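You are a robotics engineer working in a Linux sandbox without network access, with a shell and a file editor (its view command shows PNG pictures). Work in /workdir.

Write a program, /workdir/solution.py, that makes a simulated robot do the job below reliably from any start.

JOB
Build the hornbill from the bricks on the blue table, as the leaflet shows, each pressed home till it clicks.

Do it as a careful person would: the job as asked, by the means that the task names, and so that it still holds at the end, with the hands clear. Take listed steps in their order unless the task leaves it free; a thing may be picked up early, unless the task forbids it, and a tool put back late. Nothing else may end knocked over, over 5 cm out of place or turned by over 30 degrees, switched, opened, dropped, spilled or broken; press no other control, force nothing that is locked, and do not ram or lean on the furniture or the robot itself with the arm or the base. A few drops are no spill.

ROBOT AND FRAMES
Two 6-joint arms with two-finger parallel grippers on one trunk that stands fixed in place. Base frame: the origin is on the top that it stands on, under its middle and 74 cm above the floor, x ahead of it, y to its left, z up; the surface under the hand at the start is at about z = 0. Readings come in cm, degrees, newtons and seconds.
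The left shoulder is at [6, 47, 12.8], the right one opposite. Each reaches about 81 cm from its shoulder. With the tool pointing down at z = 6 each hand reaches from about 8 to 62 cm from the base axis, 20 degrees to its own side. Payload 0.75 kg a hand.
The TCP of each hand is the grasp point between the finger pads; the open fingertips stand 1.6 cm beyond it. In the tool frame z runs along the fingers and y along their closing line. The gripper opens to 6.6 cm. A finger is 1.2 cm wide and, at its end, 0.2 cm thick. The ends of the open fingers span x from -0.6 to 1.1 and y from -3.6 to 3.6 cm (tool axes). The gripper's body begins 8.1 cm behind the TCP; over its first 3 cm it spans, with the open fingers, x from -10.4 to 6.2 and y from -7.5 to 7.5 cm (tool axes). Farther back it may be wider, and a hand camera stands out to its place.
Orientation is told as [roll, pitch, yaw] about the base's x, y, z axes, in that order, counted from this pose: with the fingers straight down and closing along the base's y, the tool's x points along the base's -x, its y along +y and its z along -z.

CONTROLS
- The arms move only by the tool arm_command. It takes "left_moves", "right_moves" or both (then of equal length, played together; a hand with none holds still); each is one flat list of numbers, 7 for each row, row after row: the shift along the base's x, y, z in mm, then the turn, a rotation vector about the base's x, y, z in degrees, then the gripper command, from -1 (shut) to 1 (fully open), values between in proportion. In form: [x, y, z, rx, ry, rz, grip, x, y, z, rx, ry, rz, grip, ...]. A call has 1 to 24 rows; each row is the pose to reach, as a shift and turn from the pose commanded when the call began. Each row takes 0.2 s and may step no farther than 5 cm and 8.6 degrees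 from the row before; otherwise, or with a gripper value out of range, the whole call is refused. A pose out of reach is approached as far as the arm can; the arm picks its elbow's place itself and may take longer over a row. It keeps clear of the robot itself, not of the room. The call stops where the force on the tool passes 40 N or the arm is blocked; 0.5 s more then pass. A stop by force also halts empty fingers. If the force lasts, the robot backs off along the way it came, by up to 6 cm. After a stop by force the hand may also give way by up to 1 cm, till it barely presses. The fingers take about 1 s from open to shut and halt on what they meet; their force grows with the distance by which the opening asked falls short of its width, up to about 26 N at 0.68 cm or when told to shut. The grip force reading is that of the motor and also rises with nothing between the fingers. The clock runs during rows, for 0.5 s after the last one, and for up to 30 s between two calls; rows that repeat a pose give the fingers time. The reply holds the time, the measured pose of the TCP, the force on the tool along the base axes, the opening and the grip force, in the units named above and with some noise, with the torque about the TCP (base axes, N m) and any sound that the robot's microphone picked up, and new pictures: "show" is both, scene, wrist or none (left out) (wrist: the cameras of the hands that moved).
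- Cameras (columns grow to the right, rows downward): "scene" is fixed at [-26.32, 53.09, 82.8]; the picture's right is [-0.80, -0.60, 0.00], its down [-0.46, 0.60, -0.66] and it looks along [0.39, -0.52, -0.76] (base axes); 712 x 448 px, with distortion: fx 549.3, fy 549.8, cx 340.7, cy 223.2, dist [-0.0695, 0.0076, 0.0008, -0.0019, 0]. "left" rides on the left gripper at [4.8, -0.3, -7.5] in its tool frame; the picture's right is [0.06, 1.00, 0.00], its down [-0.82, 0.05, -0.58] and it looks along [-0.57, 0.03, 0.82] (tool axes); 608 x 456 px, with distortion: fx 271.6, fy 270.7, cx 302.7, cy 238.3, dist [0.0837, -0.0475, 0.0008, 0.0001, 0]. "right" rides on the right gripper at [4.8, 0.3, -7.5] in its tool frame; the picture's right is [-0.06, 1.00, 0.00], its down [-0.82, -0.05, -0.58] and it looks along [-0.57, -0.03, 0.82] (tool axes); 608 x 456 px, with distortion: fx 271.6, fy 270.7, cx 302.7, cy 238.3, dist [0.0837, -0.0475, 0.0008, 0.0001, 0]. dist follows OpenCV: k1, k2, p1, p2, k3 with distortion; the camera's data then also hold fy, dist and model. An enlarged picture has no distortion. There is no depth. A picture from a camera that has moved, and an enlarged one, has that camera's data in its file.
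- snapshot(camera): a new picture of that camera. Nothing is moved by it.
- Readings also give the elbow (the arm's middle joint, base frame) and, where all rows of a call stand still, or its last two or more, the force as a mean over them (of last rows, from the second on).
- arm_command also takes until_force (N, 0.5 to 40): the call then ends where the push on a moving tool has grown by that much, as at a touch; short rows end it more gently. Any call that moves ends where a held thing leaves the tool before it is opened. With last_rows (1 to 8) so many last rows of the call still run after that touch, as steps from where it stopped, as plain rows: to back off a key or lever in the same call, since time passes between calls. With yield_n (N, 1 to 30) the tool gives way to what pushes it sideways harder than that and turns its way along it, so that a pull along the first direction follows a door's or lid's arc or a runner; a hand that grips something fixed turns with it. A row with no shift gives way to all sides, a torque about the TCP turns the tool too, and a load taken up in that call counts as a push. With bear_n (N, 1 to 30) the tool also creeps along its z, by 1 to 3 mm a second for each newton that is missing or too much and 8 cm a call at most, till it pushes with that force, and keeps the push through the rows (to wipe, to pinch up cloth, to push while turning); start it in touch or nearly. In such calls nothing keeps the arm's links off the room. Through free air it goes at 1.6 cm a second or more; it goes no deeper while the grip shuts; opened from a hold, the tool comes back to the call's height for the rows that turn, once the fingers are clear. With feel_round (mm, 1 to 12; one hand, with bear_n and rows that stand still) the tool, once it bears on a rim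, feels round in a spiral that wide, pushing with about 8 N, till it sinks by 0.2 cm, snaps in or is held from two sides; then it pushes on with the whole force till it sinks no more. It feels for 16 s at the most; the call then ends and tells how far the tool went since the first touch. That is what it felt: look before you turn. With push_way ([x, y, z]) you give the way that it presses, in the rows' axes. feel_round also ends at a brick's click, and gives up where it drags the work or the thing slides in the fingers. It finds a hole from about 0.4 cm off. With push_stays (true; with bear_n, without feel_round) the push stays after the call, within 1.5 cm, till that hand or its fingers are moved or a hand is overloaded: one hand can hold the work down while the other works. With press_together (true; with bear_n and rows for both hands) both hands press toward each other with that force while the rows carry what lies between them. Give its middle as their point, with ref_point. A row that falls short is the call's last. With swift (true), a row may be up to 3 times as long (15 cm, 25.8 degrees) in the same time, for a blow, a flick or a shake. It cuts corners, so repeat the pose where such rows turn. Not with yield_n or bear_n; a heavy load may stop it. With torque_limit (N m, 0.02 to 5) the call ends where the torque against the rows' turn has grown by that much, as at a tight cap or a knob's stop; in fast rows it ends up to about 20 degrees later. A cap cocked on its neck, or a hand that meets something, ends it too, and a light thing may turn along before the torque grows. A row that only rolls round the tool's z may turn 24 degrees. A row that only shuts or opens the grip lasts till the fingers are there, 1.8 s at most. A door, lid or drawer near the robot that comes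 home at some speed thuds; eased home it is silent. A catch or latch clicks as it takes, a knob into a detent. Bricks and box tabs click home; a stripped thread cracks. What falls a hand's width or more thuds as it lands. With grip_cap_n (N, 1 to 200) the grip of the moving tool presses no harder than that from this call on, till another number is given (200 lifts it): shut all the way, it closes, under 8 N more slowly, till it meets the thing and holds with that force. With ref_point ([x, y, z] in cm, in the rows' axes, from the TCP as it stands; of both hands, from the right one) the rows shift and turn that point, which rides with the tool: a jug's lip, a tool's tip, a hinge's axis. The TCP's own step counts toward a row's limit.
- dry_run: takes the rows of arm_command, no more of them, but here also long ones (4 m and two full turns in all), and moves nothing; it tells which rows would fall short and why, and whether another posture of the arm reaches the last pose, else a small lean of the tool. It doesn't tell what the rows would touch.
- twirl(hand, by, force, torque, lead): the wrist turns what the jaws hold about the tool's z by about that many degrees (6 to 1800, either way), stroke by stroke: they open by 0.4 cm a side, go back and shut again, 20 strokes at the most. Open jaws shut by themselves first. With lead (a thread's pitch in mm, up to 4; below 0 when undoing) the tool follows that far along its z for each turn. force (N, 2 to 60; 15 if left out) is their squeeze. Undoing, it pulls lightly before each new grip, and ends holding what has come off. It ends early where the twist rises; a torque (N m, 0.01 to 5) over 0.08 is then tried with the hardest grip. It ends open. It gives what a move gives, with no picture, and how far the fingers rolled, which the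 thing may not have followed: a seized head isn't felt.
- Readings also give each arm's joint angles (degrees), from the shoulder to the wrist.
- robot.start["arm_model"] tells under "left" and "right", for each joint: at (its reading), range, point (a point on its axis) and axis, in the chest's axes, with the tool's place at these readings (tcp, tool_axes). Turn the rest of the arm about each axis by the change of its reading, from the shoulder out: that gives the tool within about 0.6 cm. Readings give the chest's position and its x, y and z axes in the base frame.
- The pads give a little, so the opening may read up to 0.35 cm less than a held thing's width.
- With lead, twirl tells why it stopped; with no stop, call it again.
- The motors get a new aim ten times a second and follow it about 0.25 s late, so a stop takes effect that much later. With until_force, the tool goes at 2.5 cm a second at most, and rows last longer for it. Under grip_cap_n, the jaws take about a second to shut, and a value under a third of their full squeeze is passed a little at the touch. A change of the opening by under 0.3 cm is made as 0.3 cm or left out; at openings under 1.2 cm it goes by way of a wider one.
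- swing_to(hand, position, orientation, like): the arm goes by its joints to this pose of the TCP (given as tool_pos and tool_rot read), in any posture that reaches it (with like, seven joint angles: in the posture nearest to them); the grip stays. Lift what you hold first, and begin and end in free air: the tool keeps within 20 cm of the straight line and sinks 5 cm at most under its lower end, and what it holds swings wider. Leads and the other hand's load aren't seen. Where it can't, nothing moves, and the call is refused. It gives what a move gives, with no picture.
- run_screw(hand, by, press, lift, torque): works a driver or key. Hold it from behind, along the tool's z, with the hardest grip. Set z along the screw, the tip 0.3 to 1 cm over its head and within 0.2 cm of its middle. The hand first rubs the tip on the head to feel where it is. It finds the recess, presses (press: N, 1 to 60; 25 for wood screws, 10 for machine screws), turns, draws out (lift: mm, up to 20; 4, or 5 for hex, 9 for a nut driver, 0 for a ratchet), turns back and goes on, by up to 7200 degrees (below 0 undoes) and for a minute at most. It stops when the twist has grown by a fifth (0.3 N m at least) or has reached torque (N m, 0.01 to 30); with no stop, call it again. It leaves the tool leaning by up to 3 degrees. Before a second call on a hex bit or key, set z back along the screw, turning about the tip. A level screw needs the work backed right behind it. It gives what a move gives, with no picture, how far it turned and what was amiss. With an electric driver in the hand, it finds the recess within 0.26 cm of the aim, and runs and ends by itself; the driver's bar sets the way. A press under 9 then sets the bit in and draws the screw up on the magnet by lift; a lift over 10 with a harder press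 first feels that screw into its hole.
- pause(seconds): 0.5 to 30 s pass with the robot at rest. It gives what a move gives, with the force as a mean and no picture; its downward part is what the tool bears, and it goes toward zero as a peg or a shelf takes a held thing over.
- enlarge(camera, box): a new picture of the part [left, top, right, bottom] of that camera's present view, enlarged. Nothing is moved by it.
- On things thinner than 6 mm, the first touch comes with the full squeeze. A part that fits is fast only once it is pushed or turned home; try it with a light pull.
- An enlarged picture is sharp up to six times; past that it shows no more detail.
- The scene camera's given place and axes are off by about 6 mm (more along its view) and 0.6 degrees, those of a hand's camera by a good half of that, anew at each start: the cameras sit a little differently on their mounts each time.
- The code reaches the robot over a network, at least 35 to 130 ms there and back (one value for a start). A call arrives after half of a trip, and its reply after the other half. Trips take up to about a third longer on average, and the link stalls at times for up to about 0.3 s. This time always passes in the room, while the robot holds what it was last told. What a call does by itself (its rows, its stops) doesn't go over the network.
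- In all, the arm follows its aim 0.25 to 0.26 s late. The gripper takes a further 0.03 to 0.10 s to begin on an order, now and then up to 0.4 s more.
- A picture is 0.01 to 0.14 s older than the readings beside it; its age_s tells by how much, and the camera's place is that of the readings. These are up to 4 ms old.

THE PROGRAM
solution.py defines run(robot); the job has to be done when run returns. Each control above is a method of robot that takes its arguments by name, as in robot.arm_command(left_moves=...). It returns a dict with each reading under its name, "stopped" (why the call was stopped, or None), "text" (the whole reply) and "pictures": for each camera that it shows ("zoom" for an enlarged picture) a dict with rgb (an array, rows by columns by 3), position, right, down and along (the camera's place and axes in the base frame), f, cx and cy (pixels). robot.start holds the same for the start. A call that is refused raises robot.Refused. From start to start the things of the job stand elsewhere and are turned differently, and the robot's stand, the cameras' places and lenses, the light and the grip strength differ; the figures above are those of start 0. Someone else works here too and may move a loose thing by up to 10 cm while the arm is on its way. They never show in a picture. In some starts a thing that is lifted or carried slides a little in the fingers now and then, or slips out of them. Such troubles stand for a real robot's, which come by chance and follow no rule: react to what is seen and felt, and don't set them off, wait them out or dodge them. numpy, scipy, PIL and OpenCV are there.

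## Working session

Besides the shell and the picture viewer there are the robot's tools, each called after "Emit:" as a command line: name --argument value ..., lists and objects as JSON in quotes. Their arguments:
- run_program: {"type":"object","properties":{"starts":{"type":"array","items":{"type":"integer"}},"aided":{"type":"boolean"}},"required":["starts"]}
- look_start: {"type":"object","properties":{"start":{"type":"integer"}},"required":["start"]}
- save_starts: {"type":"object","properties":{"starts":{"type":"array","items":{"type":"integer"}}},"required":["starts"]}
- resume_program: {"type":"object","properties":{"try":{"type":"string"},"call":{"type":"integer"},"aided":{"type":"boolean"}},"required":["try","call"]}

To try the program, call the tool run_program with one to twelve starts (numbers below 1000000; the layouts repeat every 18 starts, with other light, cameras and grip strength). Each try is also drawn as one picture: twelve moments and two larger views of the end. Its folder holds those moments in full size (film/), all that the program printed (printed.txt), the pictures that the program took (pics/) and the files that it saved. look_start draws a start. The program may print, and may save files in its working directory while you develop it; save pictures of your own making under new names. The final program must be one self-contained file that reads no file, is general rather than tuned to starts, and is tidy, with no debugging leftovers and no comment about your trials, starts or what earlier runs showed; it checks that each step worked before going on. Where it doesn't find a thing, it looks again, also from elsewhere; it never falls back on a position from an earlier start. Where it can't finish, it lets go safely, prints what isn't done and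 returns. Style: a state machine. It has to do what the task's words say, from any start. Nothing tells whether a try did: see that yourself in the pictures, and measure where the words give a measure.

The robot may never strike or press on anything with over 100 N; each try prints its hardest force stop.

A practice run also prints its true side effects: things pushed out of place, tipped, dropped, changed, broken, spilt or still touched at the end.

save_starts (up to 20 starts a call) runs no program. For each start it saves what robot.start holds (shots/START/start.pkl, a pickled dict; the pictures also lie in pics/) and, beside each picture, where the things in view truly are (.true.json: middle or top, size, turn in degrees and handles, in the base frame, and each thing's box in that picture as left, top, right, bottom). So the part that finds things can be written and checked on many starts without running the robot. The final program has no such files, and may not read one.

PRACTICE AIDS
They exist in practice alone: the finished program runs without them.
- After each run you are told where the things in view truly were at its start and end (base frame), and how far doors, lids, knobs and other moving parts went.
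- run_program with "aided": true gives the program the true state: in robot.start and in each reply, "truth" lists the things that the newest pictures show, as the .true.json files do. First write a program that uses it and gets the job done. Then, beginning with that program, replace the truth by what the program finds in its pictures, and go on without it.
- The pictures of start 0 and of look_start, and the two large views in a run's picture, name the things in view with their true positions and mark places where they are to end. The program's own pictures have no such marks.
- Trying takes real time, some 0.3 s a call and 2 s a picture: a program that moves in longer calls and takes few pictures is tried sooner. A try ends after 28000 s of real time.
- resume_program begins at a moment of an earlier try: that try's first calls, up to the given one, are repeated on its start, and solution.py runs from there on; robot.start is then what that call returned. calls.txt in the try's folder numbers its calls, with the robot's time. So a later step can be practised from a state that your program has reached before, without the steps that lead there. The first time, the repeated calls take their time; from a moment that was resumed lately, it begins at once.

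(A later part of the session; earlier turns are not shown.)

```bash
cd /workdir && cat src/f_job.py
```

```text
# ----------------------------------------------------------------------------
# The job, as a state machine: each state is a method that returns the next one
# ----------------------------------------------------------------------------

COLOURS = ("brown", "white", "black", "yellow", "red")
STATIONS = [(45, 22, 0), (70, 38, 0), (25, 38, 0), (95, 30, 160), (0, 22, 0), (45, 30, 160), (48, 46, 0), (0, 38, 0)]
STUD_TOP = 0.40           # a brick's height over its seat when it stands on the studs
SEATED = 0.13             # the most that it may seem to have when it is home
PUSHES, TAMPS = (10, 15, 20, 25, 29, 32, 35, 38), (30, 35, 38, 50)              # newtons, one after the other
SURE = 0.7                # the support in a picture from which a fit is beyond doubt
LIGHT_PUSH = 6.0          # keeps a brick down while the fingers open
MOST_STATES, MOST_ROUNDS, MOST_STROKES, MOST_TAMPS = 160, 3, 12, 3                # for each step


def pair_up(blobs, things, limit=6.0):
    """Which blob shows which known thing: the nearest pairs first, each used once."""
    pairs = sorted(((thing.distance_to(blob.point), i, j) for i, blob in enumerate(blobs)
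                    for j, thing in enumerate(things) if thing.kind.colour == blob.colour))
    found = {}
    for distance, i, j in pairs:
        if distance < limit and things[j] not in found and blobs[i] not in found.values():
            found[things[j]] = blobs[i]
    return found


def nearest_twin(kind, place, like):
    return min((place @ twin for twin in kind.twins()), key=lambda twin: norm(turn_vector(inverse(like) @ twin)))


class Builder:
    def __init__(self, robot):
        self.robot = robot
        self.arms = [Arm(robot, side) for side in ("left", "right")]
        self.eyes = {arm: Camera(robot, arm.side, arm) for arm in self.arms}
        self.scene = Camera(robot, "scene")
        self.table = Table(self.arms)
        self.arm = self.arms[0]            # the arm at work; the other one is parked
        self.brick, self.grip = None, None     # the brick in question, and where to grip it
        self.hold = None                   # that brick's pose in the grip's frame while it is held
        self.miss = None                   # its pose in the frame of its seat
        self.facing = None                 # the grip's pose with that brick on its seat
        self.mirages = []                  # things that a close look didn't bear out
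        self.surveyed, self.trouble = False, None
        self.begin_step()

    def begin_step(self):
        self.states, self.rounds, self.tamps = 0, 0, 0
        self.stations = []                 # places still to look from
        self.is_seat_free = True           # after a drop, that has to be looked at
        self.taboo = []                    # spots not to use again
        self.stud_top = STUD_TOP           # as it seems in the pictures of this seat
        self.table.refused = []
        for arm in self.arms:
            arm.clicks = 0

    def run(self):
        state = self.prepare
        while state is not None:
            note("state", state.__name__, self.arm.side, self.table.built)  # dev
            self.states += 1
            try:
                state = state()
            except (Halted, self.robot.Refused) as halt:
                note("HALT", halt)  # dev
                state = self.recover
            if self.hold is not None and self.arm.gap < 1.5:
                state = self.dropped
            if self.states > MOST_STATES:
                state, self.trouble = None, f"the {self.step.kind.name} took too many tries"
        self.leave()

    @property
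    def step(self):
        return STEPS[min(self.table.built, len(STEPS) - 1)]

    # -- Moving ---------------------------------------------------------------

    def travel(self, goal, opening=None):
        load = () if self.hold is None else carry(self.hold, self.brick.kind.hull[::3])
        self.arm.go(goal, self.table.way(self.arm, goal, load), opening=opening)

    @staticmethod
    def station(arm, inward, distance, wrist=0, height=28):
        return arm.pose_of((-np.sign(arm.shoulder[1]) * inward, distance, height, wrist, 0, 0))

    def park(self):
        spot = self.station(self.arm, -40, 21)
        if norm(spot[:3, 3] - self.arm.pose[:3, 3]) > 3:
            self.travel(spot)

    def work_with(self, arm):
        if arm is not self.arm:
            self.park()
            self.arm = arm

    def lower(self, grip):
        """Bring the held brick down till the table bears it, let go of it and draw back."""
        arm, brick, camera = self.arm, self.brick, self.eyes[self.arm]
        self.travel(raised(grip, max(2.5, CARRY_HEIGHT - grip[2, 3])))
        self.measure_hold(camera.look(camera.WORK_BOX))
        grip = raised(grip, setting_down(brick.kind, self.hold)[1][2, 3] - grip[2, 3])
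        arm.go(raised(grip, 1.2), stride=1.2)
        arm.believe()
        for depth in (0.3, 0.8, 1.3, 1.8) if brick.kind.upright is brick.kind else (-0.1,):
            arm.follow(arm.path([arm.stance(arm.aim), arm.stance(raised(grip, -depth))], 0.4))
            note("  down", arm.pose[2, 3] - arm.aim[2, 3], arm.force)  # dev
            if arm.pose[2, 3] - arm.aim[2, 3] > 0.3:
                arm.ease()
                break
        self.table.bricks.append(standing(brick.kind, arm.pose @ self.hold))
        opening, self.hold = opening_for(brick.kind, inverse(self.hold)), None
        arm.set_fingers(opening)
        arm.go(raised(backed(arm.pose, 3.5), 1.5), stride=1.2)

    def push_home(self, height, pushes, is_done):
        """Push straight down on a brick that stands so high over its seat, harder and harder till that is done."""
        arm, force = self.arm, 0.0
        home = raised(arm.pose, -height)
        for most in pushes:
            arm.push(home, force, most)
            force, height = most, arm.pose[2, 3] - home[2, 3]
            note("  push", most, arm.force, height, "click" * self.has_clicked())  # dev
            if is_done(force, height):
                break
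        arm.push(raised(home, max(height, 0)), force, min(force, LIGHT_PUSH))

    def draw_nearer(self):
        """Slide the model in by the brick that is still held, if the steps to come are hard to reach."""
        model = self.table.model
        tops = np.array([model.place @ step.seat @ pose(FINGERS_DOWN, (step.kind.grip, 0, GRIP_HEIGHT + HOVER))
                         for step in STEPS[self.table.built:]])
        nearest = max(self.arms, key=lambda arm: arm.spare_reach(tops))
        lack, before = SPARE_REACH + 2.0 - nearest.spare_reach(tops), self.arm.pose
        if lack > 0.7:
            note("  NEARER", lack)  # dev
            shift = min(lack, 3.5) * unit((nearest.shoulder - model.place[:3, 3]) * (1, 1, 0))
            self.arm.go(pose(pos=shift) @ before, stride=0.4)
            model.place = pose(pos=(*step_between(before, self.arm.pose)[:2], 0)) @ model.place

    def has_clicked(self):
        return sum(arm.clicks for arm in self.arms) > 0

    # -- Looking --------------------------------------------------------------

    def look(self, camera, box=None, for_model=False):
        """A new picture without the held brick and, unless it is wanted, without the model."""
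        view = camera.look(box)
        if self.hold is not None and camera.arm is self.arm:
            view.valid &= ~outline_mask(view, [self.brick.kind.hull], camera.mount @ self.hold)
        if not for_model:
            self.mask_model(view)
        return view

    def mask_model(self, view):
        model = self.table.model
        if model and model.kind.steps:
            hulls = [step.hull + 0.5 * unit(step.hull - step.hull.mean(0)) for step in model.kind.steps]
            view.valid &= ~outline_mask(view, hulls, inverse(view.pose) @ model.place)

    def screens(self, view):
        """The model's bricks, as they stand before a camera."""
        model = self.table.model
        return [(solid, inverse(view.pose) @ model.place @ seat) for solid, seat in model.kind.parts[1:]]

    def examine(self, camera, blob, view=None):
        """The kind and place of what a blob shows, from an enlarged picture; None if it is no part."""
        is_model, model = blob.colour == "green", self.table.model
        if view is None or not blob.whole:
            view = self.look(camera, camera.box_round(blob.point, 11.0 if is_model else 5.5), is_model)
            blobs = [other for other in find_blobs(view, [blob.colour]) if norm(other.point - blob.point) < 4]
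            if not blobs:
                return None
            blob = min(blobs, key=lambda other: norm(other.point - blob.point))
        kinds = [MODELS[self.table.built]] if is_model else [kind for kind in BRICKS if kind.colour == blob.colour]
        found = identify(view, blob, kinds, [(model.kind, inverse(view.pose) @ model.place)] if is_model and model else ())
        if self.surveyed and not is_model:
            tipped = [tipped for kind in kinds for tipped in kind.tipped()]
            on_plate = model and model.distance_to(blob.point) < 10
            for others, lean in [(tipped, 0), (kinds, 22), (tipped, 22)][:3 if on_plate else 1]:
                other = identify(view, blob, others, lean=lean) if found[0] < 0.74 else found
                found = other if other[0] > max(found[0] + 0.03, 0.66) else found
        score, kind, place = found
        note("seen", camera.name, kind.name, turn_vector(kind.rest), score, (view.pose @ place)[:3, 3], yaw_of(view.pose @ place), angle_between((view.pose @ place)[:3, 2], UP))  # dev
        place = view.pose @ place
        return (kind, place) if score > 0.45 and (camera is self.scene or abs(place[2, 3]) < 3) else None

    def take_stock(self, camera):
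        """Add to what is known all that this camera shows."""
        table, view = self.table, self.look(camera, for_model=True)
        for colours in (["green"] * (table.model is None), COLOURS):
            if colours is COLOURS:
                self.mask_model(view)
            blobs = find_blobs(view, colours)
            known = pair_up(blobs, table.bricks).values()
            for blob in blobs:
                if blob in known or pair_up([blob], self.mirages, 2.0) or (blob.colour == "green" and table.model):
                    continue
                found = self.examine(camera, blob)
                if found:
                    eye, middle = view.pose[:3, 3], carry(found[1], found[0].middle)
                    spot = eye + (middle - eye) * (eye[2] - found[0].middle[2]) / (eye[2] - middle[2])
                    thing = Thing(found[0], flat_pose(*spot[:2], yaw_of(found[1])), camera if camera.arm is None else None)
                    if blob.colour == "green":
                        table.model = thing
                    else:
                        table.bricks.append(thing)

    def locate(self, thing):
        """Find a thing with the hand's camera, where it is thought to be or near by, and measure it."""
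        camera, is_model = self.eyes[self.arm], thing is self.table.model
        close = camera.box_round(thing.place[:3, 3], thing.kind.radius + 3.5)
        for box in (close, None):
            view = self.look(camera, box, is_model)
            blobs = find_blobs(view, [thing.kind.colour])
            pairs = pair_up(blobs, [thing] if is_model else self.table.bricks)
            strange = [blob for blob in blobs if blob not in pairs.values()]
            for blob in [pairs[thing]] if thing in pairs else strange:
                found = self.examine(camera, blob, view if box else None)
                if found:
                    self.learn(thing, *found)
                    return True
        place = self.sight(thing, self.look(camera, close, is_model), 2.5, least=SURE)       # its blob may have run into another
        if place is not None:
            self.learn(thing, thing.kind, place)
        return place is not None

    def learn(self, thing, kind, place):
        """Take over a close look's result; it also tells how far off the arm and the scene camera are."""
        arm, table = self.arm, self.table
        in_grip = inverse(arm.pose) @ nearest_twin(kind, place, thing.place)
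        if kind.upright is kind:
            arm.level_by(place)
        place = arm.pose @ in_grip
        shift = step_between(thing.place, place)
        note("learn", kind.name, shift[[0, 1, 5]], "lean", arm.lean_error, arm.rise_error)  # dev
        if thing.seen_by is self.scene and norm(shift[:2]) < 3.5 and abs(shift[5]) < 8:
            move = pose(pos=(*shift[:2], 0))
            self.scene.first.pose = move @ self.scene.first.pose
            table.leaflet = None if table.leaflet is None else move @ table.leaflet
            for other in table.bricks + [table.model]:
                if other and other.seen_by is self.scene:
                    other.place = move @ other.place
        thing.kind, thing.place, thing.seen_by = kind, place, arm
        if thing is not table.model:
            table.bricks = [other for other in table.bricks if other is thing
                            or other.kind.colour != kind.colour or other.distance_to(place[:3, 3]) > 2.5]

    def sight(self, thing, view, width, screens=(), least=0.5):
        """A thing's place by a close picture, if it is still within width of where it was."""
        support, place = track(view, thing.kind.parts, inverse(view.pose) @ thing.place, width, screens=screens)
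        shift = step_between(thing.place, view.pose @ place)
        note("  sight", support, shift)  # dev
        if support < SURE:                 # rows of studs look alike, so the fit may be a row out
            best, other = max((track(view, thing.kind.parts, place @ pose(pos=(x * PITCH, y * PITCH, 0)), 0.3, screens=screens)
                               for x, y in ((1, 0), (-1, 0), (0, 1), (0, -1))), key=lambda result: result[0])
            note("  row", best)  # dev
            if best > max(SURE, support + 0.08):
                return view.pose @ other
        is_near = norm(shift[:2]) < 1.2 * width and norm(shift[3:]) < 10
        return view.pose @ place if is_near and support > least + 0.05 * np.sign(norm(shift[:3]) - 0.3) else None

    def measure_hold(self, view):
        """Find the held brick between the fingers; it may have slid or turned there."""
        mount, screens, results = self.eyes[self.arm].mount, self.screens(view), []
        for pitch in (0, -15, 15, -30, 30):
            guess = mount @ pose(turn([0, pitch, 0])) @ self.hold
            support, place = track(view, self.brick.kind.parts, guess, 0.9, (0.6, 0.6, 0.6, 5, 5, 5), screens)
            change = step_between(self.hold, inverse(mount) @ place)
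            results.append((support - 0.004 * norm(change[3:]), support, inverse(mount) @ place))
            if support > 0.75 or (support > 0.55 and norm(change[:3]) < 0.15 and norm(change[3:]) < 2):
                break
        _, support, hold = max(results, key=lambda result: result[0])
< truncated lines 275-387 >
...ain(arm, [spot], FULL_GAP, self.table.obstacles()) < 1:
                self.work_with(arm)
                self.travel(spot, FULL_GAP)
                for camera in (self.scene, self.eyes[arm]):
                    if self.table.leaflet is None:
                        self.find_leaflet(camera)
                    self.take_stock(camera)
            self.surveyed |= not self.stations
        self.surveyed = True
        if self.table.model and self.candidates():
            return self.choose
        self.trouble = f"the {self.step.kind.name if self.table.model else 'base plate'} wasn't found"
        return None

    def choose(self):
        """Decide which brick to take next, with which arm, and how."""
        table = self.table
        if table.built == len(STEPS):
            return None
        if self.hold is not None:
            return self.deliver
        wanted = self.candidates()
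        if not wanted or not table.model:
            table.bricks = [brick for brick in table.bricks if brick.kind.colour != self.step.kind.colour]
            return self.survey

        def least_cost(brick, built):
            return min([cost for cost, _, _ in table.pickings(brick, built=built)] + [99])

        on_model = [brick for brick in wanted if brick.distance_to(table.model.place[:, 3]) < 7]
        near = [brick for brick in table.bricks if brick not in wanted and brick.distance_to(table.model.place[:, 3]) < 17]
        walled_in = [brick for brick in near if least_cost(brick, table.built + 1) > max(3, least_cost(brick, table.built) + 2)]
        in_the_way = [brick for brick in table.bricks if brick not in wanted
                      and min(brick.distance_to(other.place[:, 3]) for other in wanted) < 7]
        for bricks in (on_model, walled_in, wanted, in_the_way):
            options = [(cost + 0.3 * (arm is not self.arm) + 0.5 * 2 ** brick.visits * (arm is not brick.seen_by), brick, arm, grip)
                       for brick in bricks
                       for cost, arm, grip in table.pickings(brick, self.step if brick.kind is self.step.kind else None)]
            for cost, brick, arm, grip in sorted(options, key=lambda option: option[0])[:60]:
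                self.work_with(arm)
                here, there = arm.stance(arm.pose), arm.stance(grip)
                legs = [here, *(np.r_[end[0], 30, 16, end[3:]] for end in (here, there)), arm.stance(backed(grip, LOOK_BACK)), there]
                if arm.can_take(arm.path(legs, 15, 60)):
                    note("plan", brick.kind.name, arm.side, cost, there, "WALLED" * (bricks is walled_in), "INWAY" * (bricks is in_the_way), "TIPPED" * (brick.kind.upright is not brick.kind))  # dev
                    self.brick, self.grip = brick, grip
                    hold = self.seating_hold(brick.kind, inverse(grip) @ brick.place)
                    if hold is not None and table.model.seen_by is not arm:
                        self.facing = table.model.place @ self.step.seat @ inverse(hold)
                        return self.view_model
                    return self.grasp if brick.seen_by is arm else self.approach
        doubtful = [brick for brick in wanted if brick.seen_by not in self.arms]
        if doubtful or table.refused:
            self.mirages += [] if table.refused else doubtful
            table.bricks, table.refused = [brick for brick in table.bricks if brick not in doubtful], []
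            return self.survey
        self.trouble = f"the {self.step.kind.name} can't be reached"
        return None

    def view_model(self):
        """Look at the whole model from above, with the hand turned as it will be at the seat."""
        arm, table, model = self.arm, self.table, self.table.model
        across, spots = turn([0, 0, arm.bearing(self.facing)])[:, 1], []
        for lean, ahead, height in product((0, 10, 20), (3, 1.5, 4.5), (16, 14, 12)):
            spot = pose(turn(-lean * across) @ self.facing[:3, :3], model.place[:3, 3]) @ pose(pos=(ahead, 0, -height))
            cost = 0.12 * lean + 0.3 * abs(ahead - 3) + 0.3 * (16 - height)
            spots.append((cost + table.strain(arm, [spot], FULL_GAP, table.obstacles()), spot))
        cost, spot = min(spots, key=lambda option: option[0])
        if cost == np.inf:
            table.refused.append((arm, self.facing))
            return self.choose
        self.travel(spot, FULL_GAP)
        if self.locate(model):
            return self.choose if self.is_seat_free else self.view_seat
        table.model = None
        return self.survey

    def view_seat(self):
        """See whether a brick lies loose on the seat; one that has slipped over the studs only needs a push."""
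        table, brick = self.table, self.search_seat()
        self.is_seat_free = True
        if brick is None:
            return self.look_round
        table.bricks = [other for other in table.bricks if other.distance_to(brick.place[:, 3]) > 2.5]
        seat = table.model.place @ self.step.seat
        self.miss = inverse(seat) @ nearest_twin(brick.kind, brick.place, seat)
        if not self.tamps and norm(self.miss[:2, 3]) < 0.15 and self.miss[2, 3] < 0.3 and norm(turn_vector(self.miss)) < 6:
            return self.tamp
        table.bricks.append(brick)
        return self.choose

    def approach(self):
        """Go over the brick and see where exactly it is."""
        brick = self.brick
        brick.visits += 1
        self.travel(backed(self.grip, LOOK_BACK), opening_for(brick.kind, inverse(brick.place) @ self.grip))
        if self.locate(brick):
            return self.choose
        self.table.bricks.remove(brick)
        if any(mirage.distance_to(brick.place[:, 3]) < 3 for mirage in self.taboo):
            self.mirages.append(brick)
        self.taboo.append(brick)
        return self.survey

    def grasp(self):
        """Go down round the brick by sight, shut the fingers and lift it."""
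        arm, brick, camera = self.arm, self.brick, self.eyes[self.arm]
        on_brick = inverse(brick.place) @ self.grip
        self.travel(backed(self.grip, AIM_BACK), opening_for(brick.kind, on_brick))
        for attempt in range(5):
            view = camera.look(camera.WORK_BOX)
            place = self.sight(brick, view, 1.5, self.screens(view))
            if place is None:
                brick.seen_by = None
                arm.go(backed(arm.pose, 3))
                return self.choose
            self.learn(brick, brick.kind, place)
            goal = brick.place @ on_brick
            off = carry(inverse(goal), arm.pose[:3, 3])
            note("  off", off)  # dev
            if attempt == 4 or np.abs(off * (1, 0.5, 1)).max() < 0.16 + 0.03 * attempt:
                break
            if attempt == 0:
                arm.go(goal, [arm.stance(backed(goal, max(-off[2], 0)))] * int(norm(off[:2]) > 0.4), stride=0.7)
            else:
                arm.believe(0.7)
                arm.stroke(goal)
        arm.set_fingers(0)
        hold = squared(brick.kind, inverse(arm.pose) @ brick.place)
        note("  gap", arm.gap)  # dev
        if abs(np.ptp(carry(hold, brick.kind.hull)[:, 1]) - 0.2 - arm.gap) > 0.5:
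            arm.set_fingers(opening_for(brick.kind, on_brick))
            arm.go(backed(arm.pose, 4))
            brick.seen_by = None
            return self.choose
        self.hold = hold
        self.table.bricks.remove(brick)
        arm.rise(max(2.5, CARRY_HEIGHT - arm.pose[2, 3]), stride=1.5)
        self.measure_hold(camera.look(camera.WORK_BOX))
        return self.deliver

    def deliver(self):
        """Decide whether the held brick goes onto its seat, or first back onto the table."""
        hold = self.seating_hold(self.brick.kind, self.hold)
        if hold is None or self.table.model.seen_by is not self.arm:
            return self.put_down
        self.hold = hold
        return self.fit_on

    def put_down(self):
        """Put the held brick down, upright, where it can be taken well."""
        self.taboo.append(self.brick)
        grip = self.table.resting_grip(self.arm, self.brick.kind, self.hold, self.taboo)
        if grip is None:
            self.trouble = f"there is no room to put the {self.brick.kind.name} down"
            return None
        self.taboo.append(Thing(self.brick.kind, grip))
        self.lower(grip)
        return self.choose

    def fit_on(self):
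        """Bring the brick over its seat and set it onto the studs, stroke by stroke, by sight."""
        arm, model, step = self.arm, self.table.model, self.step

        def grip_for(along, height):
            return model.place @ step.seat @ pose(pos=(along * step.beside, 0, height)) @ inverse(self.hold)

        if norm(arm.pose[:3, 3] - grip_for(0, 0)[:3, 3]) > 1.5:
            self.travel(grip_for(0.8, HOVER))
        landed, clear = False, 0.6
        for stroke in range(MOST_STROKES):
            before = model.place
            seen = self.measure_miss()
            aside, height = norm(self.miss[:2, 3]), self.miss[2, 3]
            if height < self.stud_top - 0.035 and (aside < 0.15 or self.has_clicked()):
                return self.press
            if not seen or not list(holds_for(step, self.hold)):
                break
            if landed and height < STUD_TOP + 0.06 and aside < 0.05:
                return self.press
            if stroke == 0 and height > 2:
                self.learn(model, model.kind, model.place)
            if stroke and height > 1.45:       # it stands on its neighbour, or the seat is taken
                clear += 0.3
                if clear > 1.0 + 0.6 * step.beside:
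                    self.is_seat_free = False
                    break
            elif landed and height < STUD_TOP + 0.06:
                dragged = step_between(before, model.place) * (1, 1, 0, 0, 0, 0)
                arm.believe((0.6 if aside < 0.3 else 1.0) * np.array([1, 1, 0, 1, 1, 1]), dragged * (norm(dragged) < 0.3))
            else:
                arm.believe(np.array([1, 1, height > STUD_TOP + 0.06, 1, 1, 1]))
            away = model.place[:3, :3] @ step.seat[:3, 0] * clear * step.beside
            landed = height < 1.45
            if landed:
                arm.stroke(grip_for(-0.06, STUD_TOP + 0.1), away, 0.3)
            else:
                arm.stroke(grip_for(clear, STUD_TOP + 0.5), away)
        arm.rise(max(0.5, grip_for(0, HOVER)[2, 3] - arm.pose[2, 3]), stride=1.2)
        if not (seen and self.is_seat_free):
            model.seen_by = None
        return self.put_down

    def press(self):
        """Press the held brick down over the studs, unless it turns out to stand on them."""
        def is_done(force, height):
            on_studs = force >= 15 and height > STUD_TOP - (0.1 if force >= 25 else 0.04)
            return height < SEATED or on_studs or norm(self.arm.force) > 35

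        self.push_home(self.miss[2, 3], PUSHES, is_done)
        self.measure_miss()
        if self.has_clicked() or self.miss[2, 3] < STUD_TOP - 0.11:
            return self.release
        self.stud_top = min(self.stud_top, self.miss[2, 3])
        return self.fit_on

    def release(self):
        """Let go and draw back; if the model has come up with the brick, first set it down."""
        arm = self.arm
        if self.miss[2, 3] < SEATED:
            self.draw_nearer()
        lifted = (arm.pose @ self.hold @ inverse(self.step.seat))[2, 3]
        if lifted > 0.6:
            arm.rise(-lifted, stride=0.6)
        self.hold, self.tamps = None, 0
        arm.set_fingers(5.0)
        arm.rise(3.2, stride=1.0)
        return self.inspect

    def inspect(self):
        """Check by ear and eye that the brick sits home."""
        table, clicked = self.table, self.has_clicked()
        seen = self.measure_seat()
        if not seen:
            self.arm.rise(3)
            seen = self.measure_seat()
        if not clicked and (not seen or norm(self.miss[:2, 3]) > 0.15):
            return self.dropped
        is_low = not seen or self.miss[2, 3] < SEATED
        if self.tamps < (1 if clicked and is_low else MOST_TAMPS):
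            return self.tamp
        if not clicked and not is_low:
            return self.dropped
        table.built += 1
        table.model.kind, table.model.seen_by = MODELS[table.built], self.arm if seen else None
        self.begin_step()
        return self.choose

    def tamp(self):
        """Press the brick home with the tips of the shut fingers."""
        arm, step, self.tamps = self.arm, self.step, self.tamps + 1
        top = carry(self.table.model.place @ step.seat, (step.kind.grip, 0, BRICK_H + STUD_H + max(self.miss[2, 3], 0)))
        goal = pose(turn_onto(arm.pose[:3, 2], -UP) @ arm.pose[:3, :3], top)
        arm.go(raised(goal, 2.5))
        arm.set_fingers(0)
        arm.go(raised(goal, 1.0), stride=0.5)
        arm.believe()
        arm.stroke(goal, depth=0.6)
        try:
            self.push_home(np.clip(self.miss[2, 3], 0, 0.3), TAMPS, lambda *_: self.has_clicked())
        except Halted:
            arm.ease()
        arm.go(raised(goal, 1.7), stride=1.0)
        arm.set_fingers(5.0)
        return self.inspect

    def dropped(self):
        """The brick has left the fingers: get clear of it and look for it."""
        arm, model, self.hold = self.arm, self.table.model, None
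        arm.rise(max(2.0, 15 - arm.pose[2, 3]))
        arm.set_fingers(FULL_GAP)
        if model.distance_to(arm.pose[:, 3]) > 9:
            return self.look_round
        self.facing, self.is_seat_free, model.seen_by = arm.pose, False, None
        return self.view_model

    def look_round(self):
        """Look for a lost brick from where the hand is, then from elsewhere."""
        if not self.is_all_found():
            self.take_stock(self.eyes[self.arm])
        return self.choose if self.is_all_found() else self.survey

    def recover(self):
        """After a move that ended early, get clear and decide anew."""
        arm = self.arm
        arm.set_fingers(arm.opening)
        if self.hold is not None:
            return self.release if self.has_clicked() else self.choose
        arm.rise(3)
        if self.brick:
            self.brick.seen_by = None
        return self.choose if self.surveyed else self.prepare

    def leave(self):
        """Put down what is held, take the hands away and tell how it stands."""
        try:
            if self.hold is not None:
                grip = self.table.resting_grip(self.arm, self.brick.kind, self.hold, [])
                self.lower(self.grip if grip is None else grip)
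            self.park()
        except (Halted, self.robot.Refused) as halt:
            print("The hand couldn't get clear:", halt)
        if self.table.built == len(STEPS):
            print("The hornbill is built.")
        else:
            print(f"Not done: {self.trouble}. Still to go on:", ", ".join(step.kind.name for step in STEPS[self.table.built:]))


def run(robot):
    Builder(robot).run()
```

```bash
cd /workdir && python dev/sum.py 34 126 418 549 | cut -c1-200 | head -170; ls runs/034_start126 | head -20
```

```text
 H0.84/-0.23
[418] step 9: <red2x2s/R 1.05> vm app gr fit... PUT@454 vm view_seat look_round app gr fit........ pr. fit............ PUT@528 HALT@532(row 6 (right hand): the force on the tool passed its limit a) RE
[549] step 10:
calls.pkl
calls.txt
film
film.png
log.txt
pics
printed.txt
solution.py
```

```bash
cd /workdir && sed -n 272,392p src/f_job.py
```

```text
            if support > 0.75 or (support > 0.55 and norm(change[:3]) < 0.15 and norm(change[3:]) < 2):
                break
        _, support, hold = max(results, key=lambda result: result[0])
        note("  hold", support, step_between(self.hold, hold), inverse(hold)[:3, 3])  # dev
        if support > 0.5:
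            self.hold = hold
        return support > 0.5

    def measure_miss(self):
        """See in one picture both the held brick and the model, and so the brick's pose over its seat."""
        camera, model, place = self.eyes[self.arm], self.table.model, None
        view = camera.look(camera.WIDE_BOX if faces_camera(self.hold) else camera.WORK_BOX)
        if self.measure_hold(view):
            place = self.sight(model, view, 0.65, [(self.brick.kind.solid, camera.mount @ self.hold)])
        model.place = model.place if place is None else place
        self.miss = inverse(model.place @ self.step.seat) @ self.arm.pose @ self.hold
        note("  MISS", 10 * self.miss[:3, 3], turn_vector(self.miss), "F", self.arm.force, "lag", 10 * step_between(self.arm.aim, self.arm.pose)[:3])  # dev
        return place is not None

    def measure_seat(self):
        """See the brick, which has been let go, on the model; and so its pose over its seat."""
        camera, model, step = self.eyes[self.arm], self.table.model, self.step
        view = camera.look(camera.WORK_BOX)
        whole = self.sight(Thing(MODELS[self.table.built + 1], model.place), view, 0.65)
        if whole is None:
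            return False
        whole = inverse(view.pose) @ whole
        brick, support = fit_edges(view, step.kind.parts, whole @ step.seat, (0.1, 0.1, 0.3, 1, 1, 1), (8, 5, 3, 2),
                                   [(solid, whole @ seat) for solid, seat in model.kind.parts[1:]])
        rest = fit_edges(view, model.kind.parts, whole, (0.2, 0.2, 0.2, 1, 1, 1), (6, 3, 2), [(step.kind.solid, brick)])[0]
        if support.mean() > 0.5:
            model.place, self.miss = view.pose @ whole, inverse(rest @ step.seat) @ brick
        note("  HOME", support.mean(), 10 * self.miss[:3, 3], turn_vector(self.miss), self.has_clicked())  # dev
        return support.mean() > 0.5

    def search_seat(self):
        """The brick, if it has fallen onto the model near its seat."""
        camera, model, step = self.eyes[self.arm], self.table.model, self.step
        view, results = camera.look(camera.box_round(carry(model.place @ step.seat, step.kind.middle), 6.0)), []
        screens, seat = self.screens(view), inverse(view.pose) @ model.place @ step.seat
        for pitch, yaw in product((0, -14, 14), (0, -20, 20)):
            guess = seat @ pose(turn([0, pitch, yaw]), STUD_TOP * UP)
            support, place = track(view, step.kind.parts, guess, 1.8, (1, 1, 0.5, 8, 8, 12), screens)
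            free, whole = (len(visible_edges(view, step.kind.parts, place, each)[0]) for each in (screens, ()))
            results.append((support * min(1, 1.2 * free / max(whole, 1)), view.pose @ place))
        score, place = max(results, key=lambda result: result[0])
        note("  ON SEAT", score, 10 * (inverse(model.place @ step.seat) @ place)[:3, 3], turn_vector(inverse(model.place @ step.seat) @ place))  # dev
        return Thing(step.kind, place, self.arm) if score > SURE else None

    def find_leaflet(self, camera):
        view = camera.look()
        if camera is self.scene:           # the first picture fills in what the dark arms hide now
            first, now = (cv2.GaussianBlur(each.rgb.mean(2), (0, 0), 1.5) for each in (camera.first, view))
            view.rgb = np.where((first > 1.6 * now)[..., None], camera.first.rgb, view.rgb)
        score, place = find_leaflet(view)
        note("leaflet", score, place[:2, 3], yaw_of(place))  # dev
        if score > 2.4:
            self.table.leaflet = place

    # -- Deciding -------------------------------------------------------------

    def is_all_found(self):
        """Whether the model and all bricks are known; after the first survey, those of the next one's colour."""
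        colours = [brick.kind.colour for brick in self.table.bricks]
        needed = [step.kind.colour for step in STEPS[self.table.built:]]
        return self.table.model and all(colours.count(colour) >= needed.count(colour)
                                        for colour in (needed[:1] if self.surveyed else needed))

    def plan_round(self):
        """Lay out one more round of places to look from, unlike the last; False if there have been enough."""
        if self.rounds == MOST_ROUNDS:
            return False
        arms, shift = sorted(self.arms, key=lambda arm: arm is not self.arm), self.rounds
        self.stations = [(arm, self.station(arm, inward + 11 * shift, distance + 3 * shift, wrist - 50 * shift, 24))
                         for half in (STATIONS[:3], STATIONS[3:]) for arm in arms for inward, distance, wrist in half]
        self.rounds, self.mirages = self.rounds + 1, [] if self.rounds else self.mirages
        return True

    def candidates(self):
        """The bricks for the next step or, failing that, those that a close look may show to be."""
        kind, bricks = self.step.kind, self.table.bricks
        return [brick for brick in bricks if brick.kind.upright is kind] or \
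               [brick for brick in bricks if brick.kind.colour == kind.colour and brick.seen_by not in self.arms]

    def seating_hold(self, kind, hold):
        """The hold with which a brick can go straight onto its seat; None if it is better put down first."""
        if kind is not self.step.kind:
            return None
        strain, twin = self.table.seating(self.arm, self.step, hold)
        return twin if strain < self.table.easiest_seating(self.step)[0] + DETOUR + 0.5 else None

    # -- The states -----------------------------------------------------------

    def prepare(self):
        """Draw both arms back, set up their cameras and find the leaflet."""
        for arm in self.arms:
            bearing, distance, height, wrist = arm.stance(arm.pose)[:4]
            arm.go(self.station(arm, -40, 21), [np.array([bearing, min(distance, 38), max(height, 24), wrist, 0, 0]),
                                                np.array([bearing, 24, 28, 0, 0, 0])], opening=FULL_GAP)
        for arm in self.arms:
            self.arm = arm
            for inward in (0, 30):
                if self.eyes[arm].calibrate():
                    break
                arm.go(self.station(arm, inward, 24))
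            self.park()
        self.find_leaflet(self.scene)
        return self.survey

    def survey(self):
        """Look for what is missing: with the scene camera, then with the hands from place to place."""
        self.park()
        self.take_stock(self.scene)
        while not self.is_all_found() and (self.stations or self.plan_round()):
            arm, spot = self.stations.pop(0)
            if self.table.strain(arm, [spot], FULL_GAP, self.table.obstacles()) < 1:
                self.work_with(arm)
                self.travel(spot, FULL_GAP)
                for camera in (self.scene, self.eyes[arm]):
                    if self.table.leaflet is None:
                        self.find_leaflet(camera)
```

```bash
cd /workdir && cat dev/sum.py; awk '/^ *4(1[89]|[2-9][0-9]) |^ *5[0-5][0-9] /' runs/034_start126/log.txt | cut -c1-220 | head -230
```

```text
"""sum.py RUN START [lo hi]: compact log"""
import sys,glob,re
d=glob.glob(f'/workdir/runs/{int(sys.argv[1]):03d}_start{sys.argv[2]}')[0]
lo,hi=(int(sys.argv[3]),int(sys.argv[4])) if len(sys.argv)>4 else (0,10**9)
out=[];cur='';strokes=0
short={'prepare':'prep','survey':'SURV','choose':'','approach':'app','grasp':'gr','deliver':'','view_model':'vm','fit_on':'fit','press':'pr','release':'','inspect':'','put_down':'PUT','dropped':'DROP','recover':'REC','tamp':'TAMP'}
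built=None;plan=''
for l in open(d+'/log.txt'):
    m=re.match(r'\s*(\d+) (.*)',l)
    if not m: out.append(l.rstrip()); continue
    n,t=int(m[1]),m[2].strip()
    if not lo<=n<=hi: continue
    w=t.split()
    if w[0]=='state':
        if w[3]!=built: out.append(cur); cur=f'[{n}] step {int(w[3])+1}:'; built=w[3]
        s=short.get(w[1],w[1])
        if s: cur+=f' {s}'+(f'@{n}' if s.isupper() else '')
    elif w[0]=='plan':
        p=w[1][:3]+w[2]+w[3][0]+'/'+w[4][0].upper()+('W' if 'WALLED' in t else '')+('I' if 'INWAY' in t else '')+('T' if 'TIPPED' in t else '')
        if p!=plan: cur+=f' <{p} {w[5]}>'
        plan=p
    elif w[0]=='MISS': cur+='.'
    elif w[0]=='push' and 'click' in t: cur+=f' click{w[1]}'
    elif w[0]=='>>' and ('pop' in t or 'thud' in t): cur+=f' !{t[11:-2]}@{n}'
    elif w[0]=='HALT': cur+=f' HALT@{n}('+t[5:].replace('stopped in ','').replace('; the commanded pose is now the measured one','')[:60].strip()+')'
    elif w[0]=='HOME': cur+=' H'+w[1]+'/'+w[4].rstrip(']')+('' if 'True' in t else ' NOCLICK')
out.append(cur)
for o in out:
    if o: print(o if len(o)<700 else o[:500]+' …… '+o[-150:])
 418   sight 0.84 [-0.07 0.24 0.07 -0.39 -0.11 0.25]
 418   HOME 0.84 [0.14 -0.04 -0.23] [-0.01 -0.08 -0.33] True
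 418 state choose left 8
 422 plan red 2x2 slope right 1.05 [76.67 49.88 0.75 -141.59 0.00 0.00]   
 422 state view_model right 8
 427 seen right green base plate [0.00 0.00 0.00] 0.71 [27.85 -2.44 -0.08] 34.99 0.30
 427 learn green base plate [0.09 -0.50 2.62] lean [1.03 -1.13 0.00] 0.31
 427 state choose right 8
 428 plan red 2x2 slope right 0.50 [76.67 49.88 0.75 -141.59 0.00 0.00]   
 428 state approach right 8
 433 seen right red 2x2 slope [0.00 0.00 0.00] 0.85 [17.68 1.17 -0.12] -64.53 0.53
 433 learn red 2x2 slope [0.11 -0.17 0.40] lean [1.16 -1.64 0.00] 0.44
 433 state choose right 8
 434 plan red 2x2 slope right 0.06 [76.50 49.74 0.75 -141.03 -0.00 -0.00]   
 434 state grasp right 8
 437   sight 0.90 [-0.00 -0.05 0.23 0.04 -0.03 0.02]
 437 learn red 2x2 slope [-0.00 -0.06 0.02] lean [1.18 -1.59 0.00] 0.21
 437   off [-0.21 0.04 -3.59]
 439   sight 0.88 [0.06 -0.06 -0.13 -0.12 -0.14 0.07]
 439 learn red 2x2 slope [0.06 -0.06 0.07] lean [1.34 -1.68 0.00] 0.34
 439   off [0.25 -0.06 -0.00]
 441   sight 0.90 [0.01 -0.01 0.02 0.03 -0.03 -0.04]
 441 learn red 2x2 slope [0.01 -0.01 -0.04] lean [1.36 -1.64 0.00] 0.32
 441   off [-0.01 -0.09 0.11]
 442   gap 3.08
 444   hold 0.89 [0.02 -0.01 0.03 -0.09 -0.01 0.30] [-0.08 0.01 0.47]
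 444 state deliver right 8
 444 state fit_on right 8
 449   hold 0.85 [0.01 -0.01 0.01 0.13 0.31 0.19] [-0.07 0.01 0.48]
 449   sight 0.80 [-0.00 0.15 0.13 0.73 0.25 -0.20]
 449   MISS [-6.89 1.21 23.64] [3.75 -0.75 0.48] F [5.30 9.40 0.30] lag [6.70 3.19 -14.90]
 449 learn green base plate [0.05 -0.14 -0.00] lean [0.80 -1.11 0.00] 0.19
 451   hold 0.85 [0.00 0.01 -0.00 -0.32 0.14 -0.23] [-0.07 0.00 0.48]
 451   sight 0.83 [0.02 -0.04 -0.01 -0.03 0.02 0.08]
 451   MISS [0.89 -4.78 22.37] [-0.68 1.12 -1.13] F [1.60 1.10 1.60] lag [-3.39 3.11 13.25]
 453   hold 0.83 [-0.01 -0.00 -0.00 0.10 -0.16 -0.04] [-0.08 0.00 0.48]
 453   sight 0.83 [0.02 0.00 -0.02 0.07 -0.03 0.09]
 453   MISS [1.62 -4.04 20.58] [-0.94 0.60 -1.17] F [1.90 2.20 1.70] lag [-3.50 2.21 11.36]
 454 state put_down right 8
 454 spot cost 0.02
 457   hold 0.87 [-0.01 -0.00 0.00 -0.03 -0.29 -0.03] [-0.08 0.00 0.48]
 459   down 0.34 [-1.00 -0.80 10.00]
 462 state choose right 8
 463 plan red 2x2 slope right 0.50 [36.82 38.13 0.75 142.91 0.00 0.00]   
 463 state view_model right 8
 466 seen right green base plate [0.00 0.00 0.00] 0.70 [27.93 -2.51 -0.13] 35.01 0.21
 466 learn green base plate [-0.08 0.07 0.06] lean [1.01 -1.16 0.00] 0.31
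 466 state view_seat right 8
 467   ON SEAT 0.59 [-2.77 2.83 -9.32] [0.41 4.32 -0.55]
 467 state look_round right 8
 467 state choose right 8
 468 plan red 2x2 slope right 0.50 [36.82 38.13 0.75 142.91 0.00 0.00]   
 468 state approach right 8
 471 seen right red 2x2 slope [0.00 0.00 0.00] 0.85 [36.41 -24.02 0.14] 179.67 0.48
 471 learn red 2x2 slope [0.08 0.06 -0.05] lean [0.53 -1.21 0.00] 0.17
 471 state choose right 8
 472 plan red 2x2 slope right 0.00 [36.82 38.22 0.75 142.85 0.00 0.00]   
 472 state grasp right 8
 475   sight 0.89 [-0.05 -0.02 0.05 0.03 0.20 0.08]
 475 learn red 2x2 slope [-0.04 -0.03 0.08] lean [0.39 -1.35 0.00] 0.12
 475   off [-0.20 -0.08 -3.22]
 477   sight 0.88 [-0.04 -0.01 0.01 0.11 0.20 0.12]
 477 learn red 2x2 slope [-0.04 -0.01 0.12] lean [0.18 -1.45 0.00] 0.11
 477   off [0.02 0.30 0.11]
 478   gap 3.08
 480   hold 0.89 [-0.07 -0.01 0.01 0.36 0.00 0.15] [-0.22 0.01 0.60]
 480 state deliver right 8
 480 state fit_on right 8
 483   hold 0.85 [0.02 0.02 -0.02 -0.33 0.36 -0.18] [-0.20 -0.01 0.58]
 483   sight 0.85 [0.22 -0.06 -0.14 -0.01 -0.81 -0.26]
 483   MISS [-0.02 -9.68 35.57] [-0.33 -1.12 1.79] F [-3.20 -7.00 -0.90] lag [-5.12 7.41 -5.92]
 483 learn green base plate [-0.18 0.00 -0.00] lean [0.92 -1.10 0.00] 0.24
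 485   hold 0.87 [-0.00 0.00 0.02 -0.10 0.13 -0.06] [-0.21 -0.01 0.60]
 485   sight 0.87 [-0.04 -0.01 -0.01 0.13 0.13 0.26]
 485   MISS [-4.77 2.46 7.00] [-0.18 0.72 -1.63] F [1.00 0.30 1.70] lag [5.12 0.41 -1.89]
 487   hold 0.85 [0.00 -0.00 -0.01 0.08 -0.19 0.11] [-0.20 -0.01 0.59]
 487   sight 0.83 [0.05 -0.03 0.04 -0.03 -0.03 -0.05]
 487   MISS [-0.43 -0.35 3.89] [-0.10 0.05 0.11] F [3.10 3.60 8.40] lag [0.57 0.27 2.19]
 489   hold 0.87 [0.00 0.00 0.00 -0.09 0.06 -0.05] [-0.21 -0.01 0.59]
 489   sight 0.84 [-0.02 -0.00 -0.02 -0.05 0.03 0.07]
 489   MISS [-0.32 0.91 4.33] [0.06 -0.03 0.19] F [0.40 -0.20 2.20] lag [0.61 -0.42 2.18]
 491   hold 0.85 [0.00 -0.00 0.00 0.01 0.04 0.03] [-0.21 -0.01 0.59]
 491   sight 0.84 [-0.03 -0.06 0.01 -0.00 -0.03 -0.19]
 491   MISS [-0.89 -0.02 3.78] [0.04 0.08 0.06] F [1.40 0.80 4.80] lag [0.40 -0.15 1.93]
 493   hold 0.84 [0.00 0.00 -0.00 -0.06 -0.12 -0.02] [-0.20 -0.01 0.59]
 493   sight 0.83 [-0.01 0.00 0.12 -1.22 1.78 -0.06]
 493   MISS [3.94 0.82 3.23] [0.02 1.92 0.15] F [2.20 2.40 8.20] lag [-0.16 -1.08 1.87]
 495   hold 0.84 [-0.00 -0.00 0.00 0.08 0.00 -0.03] [-0.21 -0.01 0.59]
 495   sight 0.83 [-0.10 -0.11 0.11 -1.41 2.10 -0.31]
 495   MISS [2.45 -0.23 2.91] [-0.13 2.76 0.13] F [2.10 1.10 5.70] lag [0.01 -0.33 1.28]
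 497   hold 0.83 [-0.00 -0.01 -0.00 0.27 -0.04 0.14] [-0.21 0.00 0.59]
 497   sight 0.75 [-0.02 0.00 0.01 0.21 -0.32 -0.14]
 497   MISS [-0.59 -0.98 3.49] [-0.21 -0.27 0.09] F [2.80 1.90 6.70] lag [-0.78 0.69 1.65]
 497 state press right 8
 498   push 10 [1.80 3.80 10.90] 0.35 
 499   push 15 [0.00 3.70 14.70] 0.35 
 500   push 20 [1.40 2.00 20.10] 0.35 
 501   push 25 [-1.50 -3.40 20.50] 0.35 
 503   hold 0.86 [-0.00 0.01 0.01 -0.32 0.16 -0.18] [-0.21 -0.00 0.60]
 503   sight 0.77 [-0.03 -0.12 -0.00 0.29 -0.32 0.07]
 503   MISS [-0.63 -0.46 3.28] [0.59 -0.93 0.60] F [1.20 4.10 6.50] lag [-0.53 -1.85 -0.02]
 503 state fit_on right 8
 504   hold 0.86 [0.00 0.00 -0.00 -0.04 -0.08 0.06] [-0.21 -0.00 0.60]
 504   sight 0.76 [0.00 -0.00 -0.00 -0.01 -0.02 -0.01]
 504   MISS [-0.65 -0.45 3.30] [0.61 -1.02 0.55] F [1.20 4.10 6.50] lag [-0.53 -1.85 -0.02]
 506   hold 0.83 [-0.00 -0.01 0.00 0.24 0.01 0.22] [-0.21 0.01 0.60]
 506   sight 0.78 [0.08 0.02 -0.26 2.27 -3.31 0.14]
 506   MISS [-5.94 -2.47 4.16] [-0.68 -3.65 -0.67] F [1.90 2.60 7.50] lag [-0.70 2.04 0.95]
 508   hold 0.84 [0.01 0.02 -0.01 -0.45 -0.11 -0.24] [-0.21 -0.01 0.59]
 508   sight 0.85 [-0.04 -0.02 0.16 -1.53 2.17 -0.01]
 508   MISS [2.77 0.89 3.23] [0.46 2.51 0.33] F [2.90 4.10 10.10] lag [0.89 -0.02 1.98]
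 510   hold 0.83 [-0.00 -0.00 0.01 0.09 0.04 0.01] [-0.21 -0.01 0.59]
 510   sight 0.80 [-0.01 -0.03 -0.04 0.23 -0.40 -0.02]
 510   MISS [-1.14 1.23 3.63] [0.12 -0.41 -0.21] F [2.60 4.90 9.80] lag [0.92 -1.01 1.44]
 512   hold 0.84 [0.00 -0.00 -0.00 0.06 -0.04 0.15] [-0.21 -0.00 0.59]
 512   sight 0.83 [0.01 0.02 -0.09 1.22 -1.74 0.00]
 512   MISS [-3.67 -0.10 4.09] [-0.11 -1.89 -0.18] F [1.10 1.30 1.40] lag [0.35 0.39 1.90]
 514   hold 0.85 [-0.00 -0.01 0.01 0.26 0.10 0.04] [-0.21 0.00 0.60]
 514   sight 0.82 [0.02 -0.02 -0.00 -0.08 0.00 0.00]
 514   MISS [0.88 -0.94 3.81] [-0.14 0.06 -0.07] F [1.20 0.40 2.50] lag [-1.00 0.19 1.90]
 516   hold 0.85 [0.01 0.01 -0.02 -0.35 -0.11 -0.14] [-0.20 -0.01 0.58]
 516   sight 0.83 [-0.02 0.01 0.10 -1.18 1.79 -0.07]
 516   MISS [3.81 0.74 3.27] [0.45 1.90 0.04] F [1.10 0.60 3.40] lag [-0.37 -0.82 1.51]
 518   hold 0.83 [-0.01 -0.01 0.01 0.18 0.04 0.02] [-0.21 -0.00 0.59]
 518   sight 0.83 [-0.06 -0.07 0.11 -1.43 2.21 -0.11]
 518   MISS [2.39 -0.46 3.09] [-0.26 2.76 0.09] F [2.40 4.10 8.80] lag [0.53 0.38 1.50]
 520   hold 0.83 [0.00 -0.00 -0.01 0.00 -0.02 0.06] [-0.21 -0.00 0.59]
 520   sight 0.76 [-0.04 -0.02 0.03 -0.16 0.15 -0.19]
 520   MISS [-0.61 -0.55 3.44] [-0.01 0.26 0.07] F [1.60 1.40 1.70] lag [-0.05 0.67 1.52]
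 522   hold 0.83 [-0.00 -0.01 0.01 0.14 0.12 0.05] [-0.21 0.00 0.60]
 522   sight 0.79 [0.09 0.03 -0.25 2.91 -4.26 0.36]
 522   MISS [-7.11 -0.98 3.98] [-0.46 -4.98 -0.06] F [2.40 1.50 5.30] lag [-0.34 0.76 1.40]
 524   hold 0.86 [0.00 0.01 -0.01 -0.31 -0.13 -0.16] [-0.21 -0.01 0.59]
 524   sight 0.82 [-0.03 -0.02 0.01 -0.08 0.13 -0.02]
 524   MISS [-0.20 1.12 3.89] [0.55 -0.27 -0.16] F [1.30 1.60 7.00] lag [0.66 -0.83 1.88]
 526   hold 0.85 [0.00 -0.00 -0.00 0.01 0.03 0.07] [-0.20 -0.01 0.59]
 526   sight 0.83 [-0.00 0.00 0.01 0.04 -0.04 -0.02]
 526   MISS [0.03 0.78 4.07] [0.15 0.12 0.08] F [0.70 1.20 2.50] lag [0.31 -0.68 2.19]
 528 state put_down right 8
 528 spot cost 0.04
 530    >> ['heard: click']
 531   hold 0.84 [-0.15 -0.01 -0.82 -0.32 -3.51 0.16] [-0.37 0.00 -0.21]
 532    >> ['stopped in row 6 (right hand): the force on the tool passed its limit at 45 N (the readings are from after the stop); the commanded pose is now the measured one']
 532 HALT stopped in row 6 (right hand): the force on the tool passed its limit at 45 N (the readings are from after the stop); the commanded pose is now the measured one
 532 state recover right 8
 533 state release right 8
 535 state inspect right 8
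 536   sight 0.00 [-0.00 0.00 -0.00 0.00 -0.00 -0.00]
 536   row 0.00
 538   sight 0.04 [-0.13 -0.07 0.08 -0.02 -0.03 -0.61]
 538   row 0.03
 538 state tamp right 8
 546 state inspect right 8
 547   sight 0.06 [0.00 -0.30 0.37 -0.99 1.39 -0.03]
 547   row 0.10
 549   sight 0.06 [0.03 -0.03 0.21 0.33 0.49 1.36]
 549   row 0.11
 549 state choose right 9
```

```bash
cd /workdir && grep -n -A0 "" runs/034_start126/calls.txt | sed -n '445,456p;524,536p' | cut -c1-260; python dev/replay.py 34/126 v/a.png 4 480 449 451 453 485 493 503 522 526 531 536 538 549
```

```text
445:445 628.6 s dry_run
446:446 633.6 s arm_command
447:447 638.4 s arm_command
448:448 640.6 s arm_command
449:449 640.7 s enlarge
450:450 643.6 s arm_command
451:451 643.7 s enlarge
452:452 646.8 s arm_command
453:453 646.9 s enlarge
454:454 648.4 s arm_command
455:455 648.6 s dry_run
456:456 652.0 s arm_command
524:524 755.2 s enlarge
525:525 758.8 s arm_command
526:526 758.9 s enlarge
527:527 762.6 s arm_command
528:528 764.1 s arm_command
529:529 764.4 s dry_run
530:530 767.2 s arm_command
531:531 767.3 s enlarge
532:532 769.5 s arm_command
533:533 770.5 s arm_command
534:534 771.7 s arm_command
535:535 773.2 s arm_command
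536:536 773.2 s enlarge
```

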